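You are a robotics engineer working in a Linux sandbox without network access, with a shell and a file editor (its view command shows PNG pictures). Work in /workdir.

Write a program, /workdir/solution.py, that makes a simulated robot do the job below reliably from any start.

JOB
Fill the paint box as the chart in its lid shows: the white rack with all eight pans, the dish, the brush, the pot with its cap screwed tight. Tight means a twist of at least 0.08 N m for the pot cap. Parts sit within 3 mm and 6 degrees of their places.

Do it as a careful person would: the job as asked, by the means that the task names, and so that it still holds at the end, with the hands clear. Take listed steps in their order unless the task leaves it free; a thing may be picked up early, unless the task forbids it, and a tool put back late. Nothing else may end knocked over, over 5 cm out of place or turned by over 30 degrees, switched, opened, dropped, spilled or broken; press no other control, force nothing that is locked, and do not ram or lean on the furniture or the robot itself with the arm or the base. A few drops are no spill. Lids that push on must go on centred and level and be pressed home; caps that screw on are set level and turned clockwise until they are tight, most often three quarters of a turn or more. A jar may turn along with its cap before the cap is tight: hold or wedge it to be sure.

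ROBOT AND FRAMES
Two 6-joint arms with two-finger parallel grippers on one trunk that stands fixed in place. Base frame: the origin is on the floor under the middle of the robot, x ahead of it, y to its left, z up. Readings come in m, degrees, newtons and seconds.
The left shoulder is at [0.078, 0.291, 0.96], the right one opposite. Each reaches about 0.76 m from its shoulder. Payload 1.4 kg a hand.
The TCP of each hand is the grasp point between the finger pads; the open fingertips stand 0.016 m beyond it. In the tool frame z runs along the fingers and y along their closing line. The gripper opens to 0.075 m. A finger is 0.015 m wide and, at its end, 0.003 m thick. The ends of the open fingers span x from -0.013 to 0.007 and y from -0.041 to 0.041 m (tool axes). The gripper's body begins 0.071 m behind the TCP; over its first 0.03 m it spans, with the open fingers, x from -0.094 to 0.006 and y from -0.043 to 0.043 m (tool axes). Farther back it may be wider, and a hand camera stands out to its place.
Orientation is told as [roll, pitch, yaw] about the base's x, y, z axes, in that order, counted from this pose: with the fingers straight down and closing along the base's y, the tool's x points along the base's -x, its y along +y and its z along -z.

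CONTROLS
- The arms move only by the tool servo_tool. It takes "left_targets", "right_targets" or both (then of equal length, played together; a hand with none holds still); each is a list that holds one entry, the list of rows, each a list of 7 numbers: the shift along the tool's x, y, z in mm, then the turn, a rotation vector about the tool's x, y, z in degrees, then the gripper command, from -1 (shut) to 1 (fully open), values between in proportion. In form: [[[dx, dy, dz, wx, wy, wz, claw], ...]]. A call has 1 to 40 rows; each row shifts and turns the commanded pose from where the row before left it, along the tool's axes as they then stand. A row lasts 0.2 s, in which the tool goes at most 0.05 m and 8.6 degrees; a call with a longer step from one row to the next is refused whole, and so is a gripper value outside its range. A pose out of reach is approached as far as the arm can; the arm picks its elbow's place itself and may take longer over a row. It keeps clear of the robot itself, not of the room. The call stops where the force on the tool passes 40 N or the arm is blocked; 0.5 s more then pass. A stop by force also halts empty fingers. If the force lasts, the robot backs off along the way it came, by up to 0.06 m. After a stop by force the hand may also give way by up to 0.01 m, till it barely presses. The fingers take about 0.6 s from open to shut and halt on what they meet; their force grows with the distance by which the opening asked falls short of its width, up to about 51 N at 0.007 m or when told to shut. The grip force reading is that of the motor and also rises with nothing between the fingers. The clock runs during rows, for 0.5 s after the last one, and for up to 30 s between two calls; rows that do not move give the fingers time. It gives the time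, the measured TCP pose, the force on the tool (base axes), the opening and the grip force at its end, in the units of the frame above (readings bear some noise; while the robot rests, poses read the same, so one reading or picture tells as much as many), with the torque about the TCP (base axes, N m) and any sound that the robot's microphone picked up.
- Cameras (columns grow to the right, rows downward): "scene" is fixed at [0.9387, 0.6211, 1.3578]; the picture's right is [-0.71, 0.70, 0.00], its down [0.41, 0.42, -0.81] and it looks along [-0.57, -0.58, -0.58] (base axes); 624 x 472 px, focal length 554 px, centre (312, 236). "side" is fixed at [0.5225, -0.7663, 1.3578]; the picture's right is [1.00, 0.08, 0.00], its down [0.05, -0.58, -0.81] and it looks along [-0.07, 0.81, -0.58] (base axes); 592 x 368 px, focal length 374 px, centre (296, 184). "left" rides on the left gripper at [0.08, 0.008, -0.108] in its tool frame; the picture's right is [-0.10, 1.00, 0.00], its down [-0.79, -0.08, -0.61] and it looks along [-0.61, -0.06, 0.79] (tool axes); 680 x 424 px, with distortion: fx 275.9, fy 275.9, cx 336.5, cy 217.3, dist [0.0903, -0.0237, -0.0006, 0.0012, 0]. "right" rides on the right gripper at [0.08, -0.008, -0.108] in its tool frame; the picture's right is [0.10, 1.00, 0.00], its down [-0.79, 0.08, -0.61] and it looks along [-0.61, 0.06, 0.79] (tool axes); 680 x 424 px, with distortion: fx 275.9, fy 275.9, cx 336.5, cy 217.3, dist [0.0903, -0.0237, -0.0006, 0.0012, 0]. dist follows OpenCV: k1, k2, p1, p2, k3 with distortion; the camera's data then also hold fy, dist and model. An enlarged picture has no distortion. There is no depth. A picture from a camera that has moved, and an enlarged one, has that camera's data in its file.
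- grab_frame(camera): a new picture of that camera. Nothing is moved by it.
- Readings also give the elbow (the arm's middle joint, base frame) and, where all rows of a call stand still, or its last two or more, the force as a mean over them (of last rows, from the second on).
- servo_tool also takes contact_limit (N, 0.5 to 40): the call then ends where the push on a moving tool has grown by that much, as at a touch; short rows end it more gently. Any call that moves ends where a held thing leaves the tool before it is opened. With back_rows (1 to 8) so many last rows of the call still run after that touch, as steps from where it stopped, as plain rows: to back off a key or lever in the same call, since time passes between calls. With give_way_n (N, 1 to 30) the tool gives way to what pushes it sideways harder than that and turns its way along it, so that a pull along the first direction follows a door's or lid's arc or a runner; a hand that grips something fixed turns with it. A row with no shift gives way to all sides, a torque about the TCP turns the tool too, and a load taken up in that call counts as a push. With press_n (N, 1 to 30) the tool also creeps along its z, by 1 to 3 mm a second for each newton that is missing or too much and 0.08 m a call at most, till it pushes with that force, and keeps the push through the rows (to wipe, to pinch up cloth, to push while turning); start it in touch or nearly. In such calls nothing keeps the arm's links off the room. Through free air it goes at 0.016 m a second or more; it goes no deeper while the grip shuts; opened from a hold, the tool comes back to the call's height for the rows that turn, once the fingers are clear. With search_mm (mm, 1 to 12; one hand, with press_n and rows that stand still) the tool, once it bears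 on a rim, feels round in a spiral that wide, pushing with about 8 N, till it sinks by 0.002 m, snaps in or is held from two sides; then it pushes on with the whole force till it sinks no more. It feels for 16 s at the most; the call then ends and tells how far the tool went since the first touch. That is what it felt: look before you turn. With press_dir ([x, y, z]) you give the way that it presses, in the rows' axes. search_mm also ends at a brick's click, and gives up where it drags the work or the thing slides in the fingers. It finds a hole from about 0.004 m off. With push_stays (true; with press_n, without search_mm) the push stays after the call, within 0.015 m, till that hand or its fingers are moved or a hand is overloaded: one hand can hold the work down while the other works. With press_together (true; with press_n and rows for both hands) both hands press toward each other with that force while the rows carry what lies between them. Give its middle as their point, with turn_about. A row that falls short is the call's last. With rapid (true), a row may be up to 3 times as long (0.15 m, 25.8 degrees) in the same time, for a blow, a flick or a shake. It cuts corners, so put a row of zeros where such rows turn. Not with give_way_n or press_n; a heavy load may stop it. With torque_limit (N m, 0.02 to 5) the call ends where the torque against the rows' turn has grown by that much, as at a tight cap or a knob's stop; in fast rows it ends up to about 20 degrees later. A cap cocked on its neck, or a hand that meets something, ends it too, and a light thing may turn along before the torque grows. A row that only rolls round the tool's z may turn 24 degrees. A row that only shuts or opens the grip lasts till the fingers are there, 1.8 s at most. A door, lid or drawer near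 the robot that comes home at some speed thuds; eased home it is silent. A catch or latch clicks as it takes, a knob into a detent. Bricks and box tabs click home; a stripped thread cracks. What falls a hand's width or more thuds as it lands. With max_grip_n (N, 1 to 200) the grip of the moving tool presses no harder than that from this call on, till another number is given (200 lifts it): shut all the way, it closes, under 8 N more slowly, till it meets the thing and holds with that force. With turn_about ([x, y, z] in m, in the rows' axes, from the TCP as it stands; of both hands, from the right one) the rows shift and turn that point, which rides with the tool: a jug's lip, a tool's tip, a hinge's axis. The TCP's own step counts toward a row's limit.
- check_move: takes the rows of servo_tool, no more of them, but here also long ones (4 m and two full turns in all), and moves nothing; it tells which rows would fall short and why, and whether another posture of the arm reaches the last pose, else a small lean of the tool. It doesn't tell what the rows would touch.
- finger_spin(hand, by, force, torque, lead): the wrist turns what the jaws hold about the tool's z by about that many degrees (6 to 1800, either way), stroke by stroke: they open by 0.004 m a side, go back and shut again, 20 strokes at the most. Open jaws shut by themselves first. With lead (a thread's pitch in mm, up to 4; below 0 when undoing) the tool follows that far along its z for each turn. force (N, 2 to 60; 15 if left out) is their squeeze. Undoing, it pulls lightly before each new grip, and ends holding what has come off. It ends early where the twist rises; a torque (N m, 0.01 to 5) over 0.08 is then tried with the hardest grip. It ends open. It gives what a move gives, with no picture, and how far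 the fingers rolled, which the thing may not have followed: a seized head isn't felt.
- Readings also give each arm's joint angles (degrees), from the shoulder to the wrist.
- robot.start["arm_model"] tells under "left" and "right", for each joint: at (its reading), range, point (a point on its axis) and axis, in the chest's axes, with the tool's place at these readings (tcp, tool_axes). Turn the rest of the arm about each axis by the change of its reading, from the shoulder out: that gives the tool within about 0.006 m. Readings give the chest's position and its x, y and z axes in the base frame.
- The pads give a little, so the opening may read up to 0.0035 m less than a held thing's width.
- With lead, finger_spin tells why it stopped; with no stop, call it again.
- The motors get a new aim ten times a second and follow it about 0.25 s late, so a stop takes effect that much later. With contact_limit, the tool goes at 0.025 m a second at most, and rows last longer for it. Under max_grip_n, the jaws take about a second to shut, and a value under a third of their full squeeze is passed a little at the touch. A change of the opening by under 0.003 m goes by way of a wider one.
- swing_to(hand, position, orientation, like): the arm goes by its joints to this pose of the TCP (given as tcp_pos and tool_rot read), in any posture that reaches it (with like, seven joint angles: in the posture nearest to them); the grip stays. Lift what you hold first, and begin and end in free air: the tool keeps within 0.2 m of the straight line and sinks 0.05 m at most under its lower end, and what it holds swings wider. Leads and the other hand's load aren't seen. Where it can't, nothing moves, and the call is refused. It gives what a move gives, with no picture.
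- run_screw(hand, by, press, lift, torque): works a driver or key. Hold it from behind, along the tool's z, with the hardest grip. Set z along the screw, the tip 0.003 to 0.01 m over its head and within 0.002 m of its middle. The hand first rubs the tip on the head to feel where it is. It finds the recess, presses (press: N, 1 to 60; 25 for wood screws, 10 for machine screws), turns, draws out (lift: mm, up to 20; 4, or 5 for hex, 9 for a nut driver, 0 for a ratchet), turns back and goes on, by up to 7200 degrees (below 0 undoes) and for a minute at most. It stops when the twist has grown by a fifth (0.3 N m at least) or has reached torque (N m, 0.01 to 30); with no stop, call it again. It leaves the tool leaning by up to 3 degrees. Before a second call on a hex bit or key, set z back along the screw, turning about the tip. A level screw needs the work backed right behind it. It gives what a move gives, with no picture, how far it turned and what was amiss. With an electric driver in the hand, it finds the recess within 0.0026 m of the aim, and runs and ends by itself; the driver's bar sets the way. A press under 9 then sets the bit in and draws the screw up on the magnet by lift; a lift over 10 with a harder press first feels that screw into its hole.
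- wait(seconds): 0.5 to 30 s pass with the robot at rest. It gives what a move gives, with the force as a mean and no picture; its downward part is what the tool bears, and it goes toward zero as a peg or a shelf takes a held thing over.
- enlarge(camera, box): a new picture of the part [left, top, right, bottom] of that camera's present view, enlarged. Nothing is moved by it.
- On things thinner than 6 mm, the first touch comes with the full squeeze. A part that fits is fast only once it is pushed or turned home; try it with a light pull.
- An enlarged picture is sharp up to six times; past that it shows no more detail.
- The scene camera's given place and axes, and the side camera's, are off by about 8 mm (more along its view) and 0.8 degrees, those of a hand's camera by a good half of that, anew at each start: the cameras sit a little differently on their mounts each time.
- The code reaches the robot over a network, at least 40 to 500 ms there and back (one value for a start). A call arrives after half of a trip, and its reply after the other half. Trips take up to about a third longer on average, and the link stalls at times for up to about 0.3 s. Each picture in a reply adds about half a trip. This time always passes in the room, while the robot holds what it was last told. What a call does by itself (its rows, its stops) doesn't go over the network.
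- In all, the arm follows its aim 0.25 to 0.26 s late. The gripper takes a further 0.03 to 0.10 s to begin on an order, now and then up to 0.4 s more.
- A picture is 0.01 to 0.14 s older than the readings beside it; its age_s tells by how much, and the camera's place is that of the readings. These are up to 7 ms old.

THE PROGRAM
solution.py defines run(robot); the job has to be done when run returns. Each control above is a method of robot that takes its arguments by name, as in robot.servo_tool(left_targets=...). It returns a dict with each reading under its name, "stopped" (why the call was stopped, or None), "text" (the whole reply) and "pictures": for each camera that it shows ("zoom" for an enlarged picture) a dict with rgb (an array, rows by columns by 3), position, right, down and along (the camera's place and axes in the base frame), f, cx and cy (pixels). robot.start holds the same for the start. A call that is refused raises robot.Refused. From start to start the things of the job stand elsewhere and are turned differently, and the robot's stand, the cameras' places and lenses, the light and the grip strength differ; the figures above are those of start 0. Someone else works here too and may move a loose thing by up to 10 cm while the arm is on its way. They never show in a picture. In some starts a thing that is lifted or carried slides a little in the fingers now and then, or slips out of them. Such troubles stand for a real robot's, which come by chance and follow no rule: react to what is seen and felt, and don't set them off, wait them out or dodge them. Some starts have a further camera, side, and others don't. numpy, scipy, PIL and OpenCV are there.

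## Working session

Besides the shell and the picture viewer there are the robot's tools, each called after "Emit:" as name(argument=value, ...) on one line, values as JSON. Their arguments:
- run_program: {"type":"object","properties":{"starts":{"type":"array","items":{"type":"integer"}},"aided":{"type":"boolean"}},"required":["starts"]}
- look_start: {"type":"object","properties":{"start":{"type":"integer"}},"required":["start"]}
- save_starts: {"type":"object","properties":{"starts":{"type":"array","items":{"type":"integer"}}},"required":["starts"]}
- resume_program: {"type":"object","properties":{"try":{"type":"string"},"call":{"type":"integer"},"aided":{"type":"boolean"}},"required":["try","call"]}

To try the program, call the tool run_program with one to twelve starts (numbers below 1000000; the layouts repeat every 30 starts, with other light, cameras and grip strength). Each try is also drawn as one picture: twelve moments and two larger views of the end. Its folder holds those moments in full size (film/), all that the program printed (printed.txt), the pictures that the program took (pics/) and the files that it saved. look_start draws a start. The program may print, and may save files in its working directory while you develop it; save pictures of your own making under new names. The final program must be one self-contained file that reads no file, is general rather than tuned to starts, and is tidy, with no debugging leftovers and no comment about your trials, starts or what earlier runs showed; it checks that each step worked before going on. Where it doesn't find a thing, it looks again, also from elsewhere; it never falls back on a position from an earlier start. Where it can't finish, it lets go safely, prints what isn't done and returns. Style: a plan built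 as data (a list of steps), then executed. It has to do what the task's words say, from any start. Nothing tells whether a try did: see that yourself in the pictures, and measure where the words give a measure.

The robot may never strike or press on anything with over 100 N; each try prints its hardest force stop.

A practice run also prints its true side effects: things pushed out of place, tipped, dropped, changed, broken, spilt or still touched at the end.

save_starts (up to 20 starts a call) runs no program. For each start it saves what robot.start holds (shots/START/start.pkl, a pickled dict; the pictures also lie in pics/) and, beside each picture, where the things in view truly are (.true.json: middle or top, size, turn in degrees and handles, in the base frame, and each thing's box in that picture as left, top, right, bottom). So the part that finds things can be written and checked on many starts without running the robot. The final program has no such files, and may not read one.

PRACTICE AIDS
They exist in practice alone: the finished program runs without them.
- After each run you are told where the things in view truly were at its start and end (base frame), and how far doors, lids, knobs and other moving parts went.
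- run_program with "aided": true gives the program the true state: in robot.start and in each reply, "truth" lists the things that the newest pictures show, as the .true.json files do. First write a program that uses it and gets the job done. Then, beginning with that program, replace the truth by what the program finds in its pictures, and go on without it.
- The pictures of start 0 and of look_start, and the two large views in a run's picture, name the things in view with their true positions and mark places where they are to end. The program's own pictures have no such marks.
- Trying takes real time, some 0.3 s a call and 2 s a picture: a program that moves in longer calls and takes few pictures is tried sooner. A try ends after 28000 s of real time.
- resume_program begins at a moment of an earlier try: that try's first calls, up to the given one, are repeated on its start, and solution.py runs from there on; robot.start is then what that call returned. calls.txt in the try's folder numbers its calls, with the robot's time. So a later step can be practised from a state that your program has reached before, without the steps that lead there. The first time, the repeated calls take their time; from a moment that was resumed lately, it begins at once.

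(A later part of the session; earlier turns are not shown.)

```bash
cd /workdir; wc -l src/*.py; ls tools | tr '\n' ' '; cat /tmp/q6.log | tail; ls /tmp/all_* 2>/dev/null; ps aux | grep python | head
```

```text
   180 src/a_frames.py
   188 src/b_shapes.py
   316 src/c_vision.py
   115 src/d_parts.py
   111 src/e_filter.py
   192 src/f_arm.py
   337 src/g_world.py
   360 src/h_planner.py
   625 src/i_job.py
  2424 total
__pycache__ ba.py build.py c0.py c1.py c2.py c3.py c4.py c5.py ch.py col.py d1.py d2.py d3.py d4.py d5.py e1.py ed.py f1.py fb.py g1.py g2.py g3.py im.py j1.py j2.py k1.py k2.py k3.py m1.py mont.py p1.py p2.py p3.py p4.py p5.py p6.py p7.py p8.py q1.py q2.py q3.py q4.py q5.py q6.py q7.py q8.py r1.py r2.py r3.py r4.py r5.py r6.py reach.py reach2.py reach3.py rect.py s1.py s2.py s3.py s4.py s5.py s6.py s7.py sl.py summ.py summ2.py t1.py t2.py t3.py t4.py t5.py t6.py tags.py tv.sh tw.sh u1.py v1.py v2.py v3.py v4.py w1.py w2.py wrap_flip.py wrap_survey.py wrap_topple.py wrapper.py x1.py x2.py x3.py x4.py x5.py y1.py z1.py z2.py z3.py 035_start312 44
Trouble: the black or the rack is not where it should be.
035_start313 42
Trouble: no way to bring the pink to its place.
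Trouble: no way to bring the pink to its place.
035_start211 49
/tmp/all_035_start211.pkl
/tmp/all_035_start312.pkl
/tmp/all_035_start313.pkl
/tmp/all_037_start24.pkl
/tmp/all_037_start25.pkl
/tmp/all_037_start28.pkl
agent    13041  0.0  0.0   4320  2648 ?        S    05:24   0:00 grep python
```

```bash
cd /workdir; cat src/g_world.py
```

```text
# ---------------------------------------------------------------- keeping track of the parts

SHAPES = {"box": box_shape(), "rack": rack_shape(), "dish": dish_shape(), "stand": stand_shape(), "brush": brush_shape(),
          "pot": pot_shape(), **{paint: Shape(pan_solids(paint), 1.2) for paint in PAINTS}, "cap": cap_shape()}
LID = lid_shape()
OPEN_FINGERS = Shape([solid for side in (-1, 1) for solid in placed(shift(y=side * FULL_WIDTH / 2), finger_solids(side)[:3])], 1.5)
UNKNOWN = spread(300, 0.3, 0.2, 60)
# How far a part may have gone unseen: on the table, off its seat, and between the pads.
MOVED, UNSEATED, SLID = spread(7, 0.1, 0.1, 8), spread(3, 3, 6, 6), np.diag(np.array([4, 1, 4, 2.5, 11, 2.5]) * UNITS) ** 2
TUMBLED = spread(5, 8, 12, 8)
GOOD_FIT = 0.33
Guess = namedtuple("Guess", "score pose doubt")


class Part(Frame):
    def __init__(self, kalman, name):
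        super().__init__(kalman, np.eye(4), UNKNOWN)
        self.name, self.shape, self.look, self.handling = name, SHAPES[name], LOOKS[name], HANDLING.get(name)
        self.found, self.ever_found, self.upset = False, False, False
        self.skin, self.small = self.shape.skin(0.008), self.shape.radius < 0.035
        self.grasps, self.seat = grasps(self.handling) if self.handling else [], None
        if self.small or name == "dish":
            self.grasps += rakes(self.shape, len(self.handling.turns)) + tumbles(self.shape)

    @property
    def home(self):
        return self.parent if isinstance(self.parent, Part) else None

    @property
    def held(self):
        return self.parent is not None and self.home is None

    @property
    def known(self):
        return self.found and (self.home is None or self.home.known)

    def rides_on(self, frame):
        return self.parent is frame or self.home is not None and self.home.rides_on(frame)

    def correct(self, twist):
        if self.name == "cap":
            axis = self.local[:3, 2]
            twist = np.r_[twist[:3], twist[3:] - axis * (axis @ twist[3:])]
        super().correct(twist)

    def score(self, fit):
        """How well a fit speaks for this part; the box is known from less of it."""
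        return fit.quality * fit.colours * min(1, fit.shown + (0.4 if self.name == "box" else 0.2))

    def lying(self, R):
        """The pose with given axes in which it touches the ground, with its middle over the origin."""
        corners = np.array(list(itertools.product(*zip(self.shape.low * [1, 1, 0], self.shape.high))))
        return pose(R, (*-R[:2] @ self.shape.middle, -(corners @ R[2]).min()))

    def rest(self):
        """Takes the part to lie on the table below where it is, on the face that is turned down most."""
        self.reset(on_table(*apply(self.pose, self.shape.middle)[:2], 0) @ self.lying(levelled(self.pose[:3, :3])), spread(2, 0.3, 0.2, 3))

    def corners(self, margin=0.0):
        low, high = self.shape.low - margin, self.shape.high + margin
        return apply(self.pose, np.array(list(itertools.product(*zip(low, high)))))

    def items(self, T=None):
        """Its shapes, where it is or in another pose."""
        return [(shape, self.pose if T is None else T) for shape in [self.shape] + [LID] * (self.name == "box")]

    def outline(self, T):
        """Points with margins that take up its room on the table in a pose."""
        points = np.vstack([apply(T, self.skin)] + [apply(T, shape.points[::3]) for shape, _ in self.items()[1:]])
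        points[:, 2] = np.maximum(points[:, 2], TABLE + 0.012)
        return np.pad(points, ((0, 0), (0, 1)), constant_values=0.01)


class TableMap:
    """Where the table is, and where something lies on it that is no known part, in layers from the table up.

    One view that shows something on a cell makes it suspect; it takes two to make it taken.
    """

    UNSEEN, SUSPECT, TAKEN = 0.15, 0.42, 0.5
    LAYERS, LAYER = 6, 0.008

    def __init__(self):
        self.covered = np.full(TABLE_CELLS.shape[:2], self.UNSEEN)
        self.filled = np.full((self.LAYERS, *self.covered.shape), self.UNSEEN, np.float32)
        self.heights = np.zeros_like(self.covered)
        self.known, self.near_known = np.zeros((2, *self.covered.shape), np.uint8)
        self.resting_places = np.zeros((0, 2), np.int32)

    def note(self, view, items):
        """Takes in a view. What is not wood stands out, and so does what thin dark lines enclose, like the rims of glasses."""
        rgb, free = cv2.GaussianBlur(view.rgb, (0, 0), 0.8), cv2.erode(view.beside(items), np.ones((11, 11)))
        strange, red, free = view.from_above(~wooden(rgb) * free) > 0.6, view.from_above(rgb[..., 0]), view.from_above(free) > 0.9
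        lines = (red < 0.76 * closed(red, 9)) & free & ~(cv2.blur(np.float32(strange), (7, 7)) > 0.2)
        strange = np.float32(np.maximum(strange, closed(np.float32(lines), 25)))
        self.covered += 0.35 * ((cv2.blur(strange, (9, 9)) > 0.06) - self.covered) * free
        foot = (view.eye - TABLE_CELLS[0, 0])[1::-1] / CELL
        for k, layer in enumerate(self.filled):
            scale = 1 - k * self.LAYER / (view.eye[2] - TABLE)
            shown, seen = cv2.warpAffine(np.dstack([strange, np.float32(free)]), np.c_[scale * np.eye(2), (1 - scale) * foot], free.shape[::-1]).transpose(2, 0, 1)
            layer += 0.35 * (shown - layer) * seen
        self.heights = self.LAYER * np.logical_and.accumulate(self.filled > self.TAKEN).sum(0)

    def bears(self, part):
        """Takes in that a part lies on the table, which explains whatever has been seen there."""
        footprint = np.c_[self.cells(part.corners())][:, ::-1].astype(np.int32)
        self.resting_places = cv2.convexHull(np.vstack([self.resting_places, footprint]))[:, 0]
        self.known = cv2.fillConvexPoly(self.known, self.resting_places, 1)
        self.near_known = cv2.dilate(self.known, np.ones((41, 41)))
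        around = cv2.convexHull(np.c_[self.cells(part.corners(0.016))][:, ::-1].astype(np.int32))
        around = cv2.fillConvexPoly(np.zeros_like(self.known), around, 1) > 0
        self.covered[around] = self.filled[:, around] = self.UNSEEN

    @staticmethod
    def cells(points):
        cells = ((points[:, :2] - TABLE_CELLS[0, 0, :2]) / CELL).round().astype(int)
        return tuple(np.clip(cells, 0, np.array(TABLE_CELLS.shape[:2]) - 1).T)

    def grazed_by(self, points):
        """Whether low points pass over clutter, or over ground that is not well known."""
        cells = self.cells(points[points[:, 2] < TABLE + 0.052])
        return (self.covered[cells] > self.SUSPECT).any() or not self.near_known[cells].all()

    def is_bare(self, points, sure):
        """Whether there is free table under the low ones of some points; surely, or as good as surely."""
        cells = self.cells(points[points[:, 2] < TABLE + 0.03])
        return (self.known if sure else self.near_known)[cells].all() and not (self.covered[cells] > self.TAKEN).any()


class World:
    """The arms, the cameras and the parts, and the ways to look at them."""

    def __init__(self, robot):
        self.robot, self.kalman, self.table = robot, Filter(), TableMap()
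        self.arms = {hand: Arm(robot, self.kalman, hand) for hand in SIDE}
        self.cameras = {name: self.arms[name].camera if name in SIDE else Frame(self.kalman, camera_pose(picture), spread(7, 7, 0.7, 0.7))
                        for name, picture in robot.start["pictures"].items()}
        self.exposures = {name: [] for name in self.cameras}
        self.parts = {name: Part(self.kalman, name) for name in SHAPES}
        self.swatches, self.ignored = np.zeros((len(WELLS), len(PAINTS))), []

    def riders(self, part):
        return [other for other in self.parts.values() if other.rides_on(part)]

    def other(self, arm):
        return next(other for other in self.arms.values() if other is not arm)

    def held_by(self, arm):
        return next((part for part in self.parts.values() if part.parent is arm.tool), None)

    def items(self, *without):
        return [item for part in self.parts.values() if part.known and part not in without for item in part.items()]

    def obstacles(self, *without):
        """The shapes to keep clear of; a lost part is taken to be where it was last."""
        return [item for part in self.parts.values() if part.ever_found and part not in (*without, *self.ignored) for item in part.items()]

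    @contextlib.contextmanager
    def ignoring(self, parts):
        self.ignored = [each for part in parts for each in (part, *self.riders(part))]
        try:
            yield
        finally:
            self.ignored = []

    def hands(self):
        return [item for arm in self.arms.values() for item in hand_items(arm.tool.pose, arm.width)]

    def view(self, name, points=None):
        """A new picture, enlarged on the points if there are any."""
        full = self.robot.start["pictures"][name]
        size, box = np.array(full["rgb"].shape[1::-1]), None
        if points is not None:
            local = apply(inverse(self.cameras[name].pose), points)
            pixels = full["f"] * local[:, :2] / np.maximum(local[:, 2:], 0.01) + [full["cx"], full["cy"]]
            low, high = np.clip(pixels.min(0) - 12, 0, size), np.clip(pixels.max(0) + 12, 0, size)
            half = size / 2 * max(((high - low) / size).max(), 0.3 if name in SIDE else 0.17)
            if half[0] < 0.4 * size[0]:
                middle = np.clip((low + high) / 2, half, size - half)
                box = [int(round(v)) for v in (*(middle - half), *(middle + half))]
        reply = self.robot.enlarge(camera=name, box=box) if box else self.robot.grab_frame(camera=name)
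        picture = reply["pictures"]["zoom" if box else name]
        if name in SIDE:
            self.arms[name].read(camera_pose(picture) @ inverse(self.arms[name].mount))
        return View(picture, name, self.cameras[name], self.exposures[name])

    def relation(self, view, frame):
        """How a frame's pose before the camera depends on the filter's errors, and its doubt."""
        view.T = view.camera.pose
        H = frame.slope(frame.pose[:3, 3]) - view.camera.slope(frame.pose[:3, 3])
        return H, H @ self.kalman.cov @ H.T + spread(0.2, 0.2, 0.15, 0.15)

    def accept(self, fit, H):
        if fit.quality > GOOD_FIT:
            self.kalman.update(H, fit.information, fit.pull, fit.floor)
        return fit.quality > GOOD_FIT

    def calibrate(self, arm):
        """Finds how the camera sits on the hand from the open fingers."""
        corners = np.array(list(itertools.product((-0.03, 0.015), (-0.052, 0.052), (-0.012, 0.028))))
        view = self.view(arm.hand, apply(arm.tool.pose, corners))
        H, doubt = self.relation(view, arm.tool)
        return self.accept(measure(view, OPEN_FINGERS, arm.tool.pose, doubt, [(PALM, arm.tool.pose)]), H)

    def figure(self, part, T):
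        """The shape that a part in a pose is fitted by, and the other things in the picture. Its pans help to fit the rack."""
        riders = self.riders(part)
        pans = [rider for rider in riders if part.name == "rack" and rider.seat is not None]
        carried = [(rider.shape, T @ inverse(part.pose) @ rider.pose) for rider in riders if rider.found and rider not in pans]
        return (rack_shape(tuple((pan.name, pan.seat[1, 3]) for pan in pans)) if pans else part.shape,
                self.items(part, *riders) + part.items(T)[1:] + carried + self.hands())

    def observe(self, view, part, slack=None):
        """Measures a part where it is expected, or within the slack if it fits clearly better there, the more so if tilted."""
        H, doubt = self.relation(view, part)
        shape, others = self.figure(part, part.pose)
        fit = measure(view, shape, part.pose, doubt, others)
        if slack is not None and fit.shown > 0.2 and fit.quality < 0.85:
            doubt = doubt + H[:, part.slot] @ slack @ H[:, part.slot].T
            wide = measure(view, shape, part.pose, doubt, others)
            if wide.shown > 0.2 and deviations(jump := offset(wide.pose, part.pose), doubt) < 5 and (
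                    wide.quality > max(fit.quality + 0.06 + 0.5 * np.hypot(*jump[3:5]), part.look.sure - 0.1)):
                part.loosen(slack)
                fit = wide
        if fit.pose is not None and part.held and part.small:
            ray = np.r_[fit.pose[:3, 3] - view.eye, 0, 0, 0]
            fit = fit._replace(floor=fit.floor + 0.1 ** 2 * np.outer(ray, ray))
        self.accept(fit, H)
        return fit

    def trial(self, view, part, T, slack):
        """Fits a part where it might be. Gives the score, the fit and the pose tried."""
        view.T, H = view.camera.pose, view.camera.slope(T[:3, 3])
        deviation = np.sqrt(np.diag(H @ self.kalman.cov @ H.T))
        shape, others = self.figure(part, T)
        fit = measure(view, shape, T, slack + spread(0, 0.5 + deviation[2] / MM, 0.3 + deviation[3:5].max() / DEG, 0), others)
        return part.score(fit), fit, T

    def detect(self, view, part, least=0.0, wary=False):
        """Looks for a part, with what is in it, anywhere on the table in a view; a doubtful find is enlarged.

        Other things can resemble a part, so a wary look asks more of a find that is away from its last place.
        """
        def nearby(T):
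            return part.ever_found and np.linalg.norm(T[:3, 3] - part.pose[:3, 3]) < 0.15

        view.T, riders = view.camera.pose, self.riders(part)
        slack = spread(0.1 * part.shape.radius / MM + 4, 0, 0, 6)
        places = spot(view, {each.look.colour for each in [part, *riders]}, part.look.patch, part.look.yaws * DEG,
                      self.items(part, *riders) + self.hands())
        places = [T @ variant for T in places for variant in (spins(2) if riders else part.look.variants)
                  if view.looks_down_on(T[:3, 3]) and (not part.found or nearby(T))]
        if not places:
            return
        score, fit, T = max((self.trial(view, part, T, slack) for T in places), key=lambda entry: entry[0])
        least = max(least, part.look.certain if wary and not nearby(T) else part.look.sure)
        if part.shape.radius < 0.13 and part.handling and not part.found and 0.6 * part.look.sure < score <= least:
            view = self.view(view.name, apply(T, 1.5 * part.skin))
            score, fit, T = self.trial(view, part, T, slack)
        if score > least and (part.name == "box" or self.has_room(part, fit.pose)):
            part.reset(T, UNKNOWN)
            part.found, part.ever_found, part.seat = self.accept(fit, self.relation(view, part)[0]), True, None

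    def rummage(self, view, part):
        """Guesses how a part lies near where it was last, on whichever face and on whatever."""
        view.T, last = view.camera.pose, apply(part.pose, part.shape.middle)
        shape, others = self.figure(part, part.pose)
        points, guesses = [last], []
        for colour in {part.look.colour, "white" if part.name in PAINTS else part.look.colour}:
            alike = [item for item in others if item[0] is LID or colour == "white" and item[0] is not SHAPES["box"]]
            for T in spot(view, [colour], part.look.patch, part.look.yaws * DEG, alike + self.hands()):
                point = T[:3, 3] + part.look.patch[2] * MM * UP
                if np.linalg.norm(point - last) < 0.13 and np.linalg.norm(np.array(points) - point, axis=1).min() > 0.007:
                    points.append(point)
        ways = [way for point in points for way in ways_of_lying(view, shape, point, part.look.faces, others)]
        for _, T in sorted(ways, key=lambda way: -way[0])[:14]:
            score, fit, _ = self.trial(view, part, T, TUMBLED)
            if score > 0.6 * part.look.sure:
                ray = np.r_[fit.pose[:3, 3] - view.eye, 0, 0, 0]
                guesses.append(Guess(score + 0.1 * (fit.pose[2, 2] > 0.8), fit.pose, TUMBLED / 4 + 0.04 ** 2 * np.outer(ray, ray)))
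        return sorted(guesses, key=lambda guess: -guess.score)[:6]

    def bear_out(self, view, part, guesses):
        """Takes the best guess from other views that fits this one as well, enlarged."""
        view = self.view(view.name, np.vstack([apply(guess.pose, 1.5 * part.skin) for guess in guesses]))
        trials = [(guess, *self.trial(view, part, guess.pose, guess.doubt)[:2]) for guess in guesses]
        trials = [(guess.score + score, guess, fit) for guess, score, fit in trials if score > part.look.sure and self.has_room(part, fit.pose)]
        if trials:
            _, guess, fit = max(trials, key=lambda entry: entry[0])
            part.reset(guess.pose, guess.doubt)
            part.found, part.seat = self.accept(fit, self.relation(view, part)[0]), None

    def tell_side(self, view, part):
        """Tells from a view, enlarged, whether a hollow part is upright or on its head; false if the view does not show it."""
        view, slack = self.view(view.name, part.corners(0.012)), MOVED + spread(0, 2, 1, 0)
        turned = part.pose @ shift(*part.shape.middle) @ pose(Ry(np.pi)) @ shift(*-part.shape.middle)
        for T, plain in zip(sorted((part.pose, turned), key=lambda T: -T[2, 2] * part.look.plain), (True, False)):
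            fit = self.trial(view, part, T, slack)[1]
            if fit.quality > part.look.sure and fit.shown > 0.8 and looks_plain(view, part.shape, fit.pose) == plain:
                part.reset(T, slack)
                return self.accept(fit, self.relation(view, part)[0])
        return False

    def has_room(self, part, T):
        """Whether a part in a pose keeps out of the table and the other parts, give or take a few millimetres."""
        points = np.pad(apply(T, part.skin), ((0, 0), (0, 1)), constant_values=MM)
        sunk = [np.percentile(shape.distance(apply(inverse(place), points[:, :3])), 3) for shape, place in self.items(part, *self.riders(part))]
        return min(sunk, default=0) > -2 * MM and points[:, 2].min() > TABLE - 10 * MM

    def track(self, view, part):
        """Follows up a part that lies on the table. A long one can seem to fit where it no longer is."""
        part.loosen(spread(0.5, 0, 0, 0.5))
        view.T = view.camera.pose
        if not view.looks_down_on(part.pose[:3, 3]):
            return
        fit = self.observe(view, part, MOVED)
        if fit.quality > part.look.sure and part.handling:
            self.table.bears(part)
        if fit.quality < GOOD_FIT and fit.shown > (0.7 if part.small else 0.45):
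            part.found = False
        elif not part.small and part.handling and fit.shown > 0.3 and fit.quality < 0.55:
            self.detect(view, part, part.score(fit) + 0.08)

    def note_chart(self, view):
        """Adds how much each swatch in the lid looks like each paint, against the paper under it."""
        view.T, box = view.camera.pose, self.parts["box"]
        pixels = view.project(apply(box.pose, np.array([SWATCHES, CHART_PAPER])))
        shown = view.trace([(LID, box.pose), *self.hands()], pixels.reshape(-1, 2))[1].reshape(2, -1) == 0
        swatch, paper = view.sample(pixels, 1)
        paints = (np.array([COLOURS[paint] for paint in PAINTS]) - 1.7 * SHEEN) / COLOURS["white"]
        distance = np.linalg.norm((swatch / np.maximum(paper, 1))[:, None] - 1.1 * paints, axis=2)
        self.swatches += np.exp(-0.5 * (distance / 0.18) ** 2) * (shown & view.inside(pixels)).all(0)[:, None]

    def chart(self):
        """The paints in the order of the wells, or None while the chart has not been seen well."""
        wells, paints = linear_sum_assignment(self.swatches, maximize=True)
        return [PAINTS[k] for k in paints] if self.swatches[wells, paints].min() > 0.3 else None
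```

```bash
cd /workdir; cat src/h_planner.py
```

```text
# ---------------------------------------------------------------- choosing grasps and ways

# A way to stand at a part: what it costs, the turn of the part that is used, the way in and out, the points
# of the arm, and how far the hand can turn clockwise from there.
Stance = namedtuple("Stance", "cost turn away body sweep", defaults=(0,))
# A way to move a part with one grasp, to its seat or else to a spot, the room that it needs, and for a spot in
# the air the move of the other hand, which takes it from there.
Move = namedtuple("Move", "cost part arm grasp grip hold pick place spot needs taking", defaults=(None,))
HOVER = 0.035
# A part that lies this far from the shoulder, and whose grasps cost this much, is first raked nearer by this much.
FAR, AWKWARD, RAKING = 0.62, 10, 0.06
HUBS = [(0.34, 0.25, 0.95, 0, 10), (0.42, 0.12, 0.9, -25, 25)]


def stance(world, arm, T, width, obstacles):
    """How the arm stands with the tool at a pose, with a free way out from there; None if it cannot."""
    q = arm.posture(T)
    if room(q) < 0.8:
        return None
    body = arm.body(q, width)
    clear = clearance(body, obstacles)
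    if clear < 0.35:
        return None
    lean, outward = np.arccos(np.clip(-T[2, 2], -1, 1)), T[:3, 3] - shoulder(arm.hand)
    cost = ((lean / (30 * DEG)) ** 2 + 0.6 / clear ** 2 + 12 / room(q) + 0.3 * (q[5] / (90 * DEG)) ** 2
            + 2 * np.hypot(*outward[:2]) + 1.5 * world.table.grazed_by(body))
    for extra, away in enumerate((UP, -T[:3, 2])):
        above = [arm.posture(shift(*away * HOVER * share) @ T) for share in (0.3, 1)]
        if min(map(room, above)) > min(room(q) - 0.3, 1.5) and all(
                clearance(arm.body(a, width), obstacles) > min(0.8 * clear, 0.8) for a in above):
            return Stance(cost + extra, None, away, body)
    return None


def with_sweeps(ring):
    """From the stances all round a cap, those from which the hand can go on clockwise."""
    for k, first in enumerate(ring):
        run = list(itertools.takewhile(lambda each: each and each.cost < first.cost + 1.5, [ring[k - n] for n in range(9)])) if first else []
        if len(run) > 2:
            yield first._replace(cost=np.mean([first.cost, np.mean([each.cost for each in run])]) + 10 / len(run),
                                 sweep=(len(run) - 1) * 2 * np.pi / len(ring))


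def stances(world, part, T, turns, gap, keys=None, screwed=False):
    """The best stance at a part in a pose for each arm and grasp, with a share of the grip's gap open."""
    riders, found = world.riders(part), {}
    obstacles = world.obstacles(part, *riders) + part.items(T)[1:] + [(rider.shape, T @ inverse(part.pose) @ rider.pose) for rider in riders]
    if keys is None:
        keys = [(arm, index) for arm in world.arms.values() for index, (grip, _) in enumerate(part.grasps) if grip.headings]
    for arm, index in keys:
        grip, hold = part.grasps[index][0], inverse(part.local) if part.held else part.grasps[index][1]
        width = (grip.width + 1 + 2 * gap * grip.gap) * MM
        options = [(stance(world, arm, T @ turn @ hold, width, obstacles), turn) for turn in turns]
        options = [option and option._replace(cost=option.cost + grip.cost / 2, turn=turn) for option, turn in options]
        options = list(with_sweeps(options) if screwed else filter(None, options))
        if options:
            found[arm, index] = min(options, key=lambda option: option.cost)
    return found


def best_move(part, picks, places, spot=None):
    """The cheapest move with a grasp that suits both ends, or None."""
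    costs = {key: picks[key].cost + (1.5 if spot is None else 1) * places[key].cost for key in picks if key in places}
    if not costs:
        return None
    key = min(costs, key=costs.get)
    needs = np.vstack([picks[key].body, places[key].body] + ([] if spot is None else [part.outline(spot)]))
    return Move(costs[key], part, *key, *part.grasps[key[1]], picks[key], places[key], spot, needs)


def cheapest(options, count):
    return dict(sorted(options.items(), key=lambda item: item[1].cost)[:count])


def free_spots(world, part, near, keep_clear=None):
    """Poses on the bare table where a part may be put down, at handy distance and near a point first."""
    places = [np.array(place) for place in itertools.product(np.arange(0.3, 0.62, 0.015), np.arange(-0.42, 0.43, 0.03))]
    obstacles, chance = world.obstacles(part, *world.riders(part)), np.random.default_rng(0)

    def free(T):
        outline = part.outline(T)
        return (world.table.is_bare(outline, True) and clearance(outline, obstacles) > 1
                and (keep_clear is None or clearance(keep_clear, part.items(T), False) > 2))

    for place in sorted(places, key=lambda p: np.hypot(2 * (p[0] - 0.42), p[1] - near[1])):
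        yield from itertools.islice(filter(free, (on_table(*place, yaw * DEG) for yaw in chance.permutation(range(-90, 90, 15)))), 2)


def box_slides(world, box):
    """Poses that the box can be dragged to, the nearest first. Its lid hides what is behind it, so it only comes forward."""
    obstacles, back = world.obstacles(box, *world.riders(box)), np.array([[0.105, -0.125, 0], [0.105, 0.125, 0]])
    least = min(1, 0.8 * clearance(box.outline(box.pose), obstacles))
    twists = [np.array([x, y, 0, 0, 0, yaw]) * UNITS for x, y, yaw in itertools.product(range(-60, 0, 15), range(-75, 76, 15), range(-20, 21, 10))]
    for twist in sorted(twists, key=slide_length):
        outlines = [box.outline(nudge(box.pose, twist * share)) for share in (1, 0.67, 0.33)]
        if (apply(inverse(box.pose) @ nudge(box.pose, twist), back)[:, 0].max() < 0.095 and world.table.is_bare(outlines[0], False)
                and all(clearance(outline, obstacles) > least for outline in outlines)):
            yield nudge(box.pose, twist)


def slide_length(twist):
    return np.linalg.norm(twist * [1, 1, 0, 0, 0, 0.14])


def move_to_spot(world, part, picks, spots, sequel, patience=15):
    """The move to one of the first few spots that is cheapest together with its sequel, or None.

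    The sequel, if there is one, gives the move that is to follow at a spot, or None where that cannot be made.
    """
    picks, moves = cheapest(picks, 5), []
    for T in itertools.islice(spots, 250):
        move = best_move(part, picks, stances(world, part, T, part.handling.turns, 0.6, picks), T)
        if move and sequel is None:
            moves.append(move)
        elif move and (after := sequel(T)):
            moves.append(move._replace(cost=move.cost + after.cost, needs=np.vstack([move.needs, after.needs])))
        if len(moves) > patience:
            break
    return min(moves, key=lambda move: move.cost, default=None)


def picks_of(world, part, grudges):
    return grudges.added("pick", part, stances(world, part, part.pose, part.handling.turns, 1))


def rakes_of(world, part, grudges):
    """For a far part: the stances that draw it nearer, each with the room for its whole way, and where it gets to."""
    arm = world.arms["left" if part.pose[1, 3] > 0 else "right"]
    inward = (shoulder(arm.hand) - part.pose[:3, 3]) * [1, 1, 0]
    spot, found = shift(*RAKING * inward / np.linalg.norm(inward)) @ part.pose, {}
    if np.linalg.norm(inward) > FAR and clearance(part.outline(spot), world.obstacles(part)) > 0.3:
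        keys = [(arm, index) for index, (grip, _) in enumerate(part.grasps) if grip is RAKE]
        for key, first in stances(world, part, part.pose, part.handling.turns, 0, keys).items():
            if first.away is UP and (last := stances(world, part, spot, [first.turn], 0, [key]).get(key)):
                found[key] = first._replace(body=np.vstack([first.body, last.body, part.outline(spot)]))
    return grudges.added("pick", part, found), spot


def places_of(world, part, step, grudges, keys=None):
    goal = world.parts[step.home].pose @ step.seat
    return grudges.added("place", part, stances(world, part, goal, part.handling.turns, step.screwed * 0.7, keys, step.screwed))


def move_towards_seat(world, part, step, grudges):
    """The best first move: straight to the seat, or to a spot where the part can be taken better; or None."""
    picks, places = picks_of(world, part, grudges), places_of(world, part, step, grudges)
    if places and all(pick.cost > AWKWARD for pick in picks.values()):
        drawn, spot = rakes_of(world, part, grudges)
        if drawn and (not picks or world.table.is_bare(part.outline(spot), False)):
            return best_move(part, drawn, drawn, spot)
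    if not picks or not places:
        return None
    moves, places = [best_move(part, picks, places)], cheapest(places, 5)
    least = min(option.cost for option in picks.values()) + 1.5 * min(option.cost for option in places.values())
    if moves[0] is None or moves[0].cost > least + 5:
        near = (part.pose[:3, 3] + 2 * (world.parts[step.home].pose @ step.seat)[:3, 3]) / 3
        moves.append(move_to_spot(world, part, picks, free_spots(world, part, near),
                                  lambda T: best_move(part, stances(world, part, T, part.handling.turns, 1, places), places)))
    return min(filter(None, moves), key=lambda move: move.cost, default=None)


def pinches(world, part, T, grudges, suits=lambda hold: True):
    """The stances that pinch a part in a pose from whatever side."""
    keys = [(arm, index) for arm in world.arms.values() for index, (grip, hold) in enumerate(part.grasps)
            if grip is not RAKE and not grip.headings and suits(hold)]
    return grudges.added("pick", part, stances(world, part, T, part.handling.turns, 1, keys))


def move_upright(world, part, grudges):
    """For a part on its side, or a pan on its head: a move that tips it onto a better face, or lays it handier for that; or None."""
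    now = face_for(part.pose[2, :3])
    if now[2, 2] > 0.5 or now[2, 2] < -0.5 and part.name not in PAINTS:
        return None
    tipped = Rx(110 * DEG) if now[2, 2] < -0.5 else Ry(30 * DEG) if abs(now[2, 0]) > 0.5 else Rx(30 * DEG)
    places = [T @ spin for T in itertools.islice(free_spots(world, part, part.pose[:3, 3]), 120) for spin in spins(2)]

    def picks(T, axes):
        return pinches(world, part, T, grudges, lambda hold: any(points_down(pose(axes) @ turn @ hold) for turn in part.handling.turns))

    def move_to(axes, sequel=None):
        return move_to_spot(world, part, picks(part.pose, axes), [T @ part.lying(axes) for T in places], sequel, 5)

    def tipping(T):
        options = picks(T, tipped)
        return best_move(part, options, options)

    return move_to(tipped) or move_to(now, tipping)


def handovers(world, part, arm, hold):
    """The ways to hold a part up in front of the box for the other hand: the cost, its pose, and that hand's grasp and turn."""
    other, turns = world.other(arm), part.handling.turns
    takes = [(index, turn, turn @ take) for index, (grip, take) in enumerate(part.grasps) if grip.headings and grip.cost == 0
             and take[2, 2] < -0.8 for turn in turns[::len(turns) // 12 + 1]]
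    for heading, lean, roll in itertools.product((-50, -70, -90), (50, 70, 90), range(-90, 91, 45)):
        T = station_pose(arm, world.parts["box"].pose[0, 3] - 0.08, 0, 0.96, heading, lean) @ pose(Rz(roll * DEG))
        for index, turn, take in takes if (own := room(arm.posture(T))) > 8 else []:
            if (left := room(other.posture(T @ inverse(hold) @ take))) > 15:
                yield 20 / own + 20 / left - 4 * take[2, 2] ** 2, T @ inverse(hold), index, turn


def move_over(world, part, grudges):
    """For a part that has fallen over: a move that hands it to the other hand, which takes it by its top; or None."""
    picks, obstacles = pinches(world, part, part.pose, grudges) if part.pose[2, 2] < 0.5 else {}, world.obstacles(part)
    for (arm, pinch), pick in cheapest(picks, 6).items():
        other, (grip, hold) = world.other(arm), part.grasps[pinch]
        for cost, spot, index, turn in sorted(handovers(world, part, arm, hold), key=lambda way: way[0]):
            wide, take = part.grasps[index][0]._replace(gap=11), part.grasps[index][1]
            body = np.vstack([other.body(other.posture(spot @ turn @ take), (wide.width + gap) * MM) for gap in (0, 2 * wide.gap)])
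            if (clearance(body, obstacles + whole_hand(spot @ hold, (grip.width + grip.gap) * MM)) > 2.5
                    and clearance(arm.body(arm.posture(spot @ hold), FULL_WIDTH), obstacles) > 2):
                meeting = Stance(cost, turn, -(spot @ turn @ take)[:3, 2], body)
                taking = Move(cost, part, other, index, wide, take, meeting, None, None, body)
                return Move(pick.cost + cost, part, arm, pinch, grip, hold, pick, None, spot, pick.body, taking)
    return None


def points_down(T):
    """Whether a tool's lean leaves its camera and its body above the fingertips."""
    return T[2, 2] < -0.7 and -0.7 < T[2, 0] < 0.55


def loose_parts(world, part, step):
    """The other parts that may be moved out of a step's way."""
    return [other for other in world.parts.values() if other.found and other.parent is None
            and other.handling and other.name not in ("box", "rack", part.name, step.home)]


def move_blocker(world, part, step, grudges):
    """A move that takes another loose part out of the way, or None."""
    loose = loose_parts(world, part, step)
    with world.ignoring(loose):
        wanted = move_towards_seat(world, part, step, grudges)
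    for other in sorted(loose, key=lambda other: clearance(wanted.needs, other.items(), False)) if wanted else []:
        if clearance(wanted.needs, other.items(), False) < 1.2:
            spots = free_spots(world, other, other.pose[:3, 3], wanted.needs)
            if move := move_to_spot(world, other, picks_of(world, other, grudges), spots, None, 5):
                return move
    return None


def move_box_off(world, part, grudges, others=()):
    """A drag of the box that frees a part which lies too close to it or under its lid, or None."""
    box = world.parts["box"]
    with world.ignoring([box, *others]):
        wanted = cheapest(picks_of(world, part, grudges) or rakes_of(world, part, grudges)[0], 12)

    def sequel(T):
        picks = {key: pick._replace(cost=pick.cost + 1 / clear + 15 * slide_length(offset(T, box.pose)))
                 for key, pick in wanted.items() if (clear := clearance(pick.body, box.items(T), False)) > 0.8}
        return best_move(part, picks, picks)

    return move_to_spot(world, box, picks_of(world, box, grudges), filter(sequel, box_slides(world, box)), sequel, 40)


def move_home_nearer(world, part, step, grudges):
    """A move of what the part goes into, to where the hand can get at the seat; or None."""
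    home = world.parts[step.home]
    home, resting = home.home or home, (home.home or home).local
    spots = box_slides(world, home) if home.name == "box" else free_spots(world, home, home.pose[:3, 3])

    def sequel(T):
        home.local = T
        places = places_of(world, part, step, grudges)
        home.local = resting
        return best_move(part, places, places)

    return move_to_spot(world, home, picks_of(world, home, grudges), spots, sequel, 5)


def choose_move(world, part, step, grudges):
    """The next move for a step; if the part cannot be moved yet, one that makes room for it."""
    move = (move_towards_seat(world, part, step, grudges) or move_upright(world, part, grudges) or move_over(world, part, grudges)
            or move_blocker(world, part, step, grudges))
    if not move and not picks_of(world, part, grudges):
        move = move_box_off(world, part, grudges) or move_box_off(world, part, grudges, loose_parts(world, part, step))
    elif not move:
        move = move_home_nearer(world, part, step, grudges)
    if not move:
        raise Trouble(f"no way to bring the {part.name} to its place")
    return move


class Grudges:
    """The grasps that have failed, so that others are tried next."""

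    def __init__(self):
        self.failures = []

    @contextlib.contextmanager
    def blaming(self, kind, move):
        try:
            yield
        except Trouble:
            self.failures.append((kind, move))
            raise

    def added(self, kind, part, options):
        def grudge(arm, index):
            return sum(2 * np.exp(-np.linalg.norm(offset(part.grasps[index][1], move.hold)[3:]) / (15 * DEG))
                       for what, move in self.failures if (what, move.part, move.arm) == (kind, part, arm))

        return {key: option._replace(cost=option.cost + grudge(*key)) for key, option in options.items()}


def station_pose(arm, x, y, z, heading, lean):
    """A pose of the left hand, or its mirror image for the right one."""
    side = SIDE[arm.hand]
    return pose(tool_axes(side * heading * DEG, lean * DEG), (x, side * y, z))


def route(world, arm, goal):
    """Postures that lead to a goal clear of everything, as low and as short as may be."""
    start, width, load = arm.q, max(arm.width, arm.opening), world.held_by(arm)
    other = world.other(arm)
    obstacles = world.obstacles(*([load, *world.riders(load)] if load else [])) + whole_hand(other.tool.pose, other.width)
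    ends = [arm.pose_at(q)[:3, 3] for q in (start, goal)]

    def points_at(q):
        if load is None:
            return arm.body(q, width)
        margins = 2 * MM + 0.04 * np.linalg.norm(load.skin, axis=1)
        return np.vstack([arm.body(q, width), np.c_[apply(arm.pose_at(q) @ load.local, load.skin), margins]])

    tight = [(clearance(points, obstacles) - 0.25, world.table.grazed_by(points)) for points in map(points_at, (start, goal))]

    def allowed(q, care):
        points, gone = points_at(q), [np.linalg.norm(arm.pose_at(q)[:3, 3] - end) for end in ends]
        if care > 0.5 and world.table.grazed_by(points) and not any(grazed and d < 0.08 for (_, grazed), d in zip(tight, gone)):
            return False
        points[:, 3] += care * min(0.02, 0.25 * min(gone))
        return clearance(points, obstacles) > min(0.5 + care / 2, *(clear + d / 0.06 for (clear, _), d in zip(tight, gone)))

    def free(a, b, care):
        shares = np.linspace(0, 1, int(np.abs(b - a).max() / (1.5 * DEG)) + 3)[1:]
        return all(allowed(a + (b - a) * t, care) for t in np.random.default_rng(0).permutation(shares))

    def detours(q):
        T = arm.pose_at(q)
        inward = (shoulder(arm.hand) - T[:3, 3]) * [1, 1, 0]
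        inward /= np.linalg.norm(inward)
        for up, back in itertools.product((0.015, 0.035, 0.07, 0.13), (0, 0.05, 0.13)):
            vias = (arm.posture(nudge(T, np.r_[up * UP + back * inward, lean * np.cross(UP, inward)])) for lean in (0, 12 * DEG))
            yield from itertools.islice((via for via in vias if room(via) > 1.5), 1)

    nodes = [start, goal, *detours(start), *detours(goal), *(arm.posture(station_pose(arm, *hub)) for hub in HUBS)]
    places = np.array([arm.pose_at(q)[:3, 3] for q in nodes])
    lengths = np.linalg.norm((places[:, None] - places) * [1, 1, 2.5], axis=2) + 0.03
    for care in (1, 0.6, 0.2):
        queue, done = [(0, 0, [0])], {k for k in range(2, len(nodes)) if not allowed(nodes[k], care)}
        while queue:
            _, length, path = heapq.heappop(queue)
            last = path[-1]
            if last not in done and (last == 0 or free(nodes[path[-2]], nodes[last], care)):
                if last == 1:
                    return [nodes[k] for k in path[1:]]
                done.add(last)
                for k in set(range(len(nodes))) - done:
                    heapq.heappush(queue, (length + lengths[last, k] + lengths[k, 1], length + lengths[last, k], path + [k]))
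    raise Trouble(f"no free way for the {arm.hand} arm")
```

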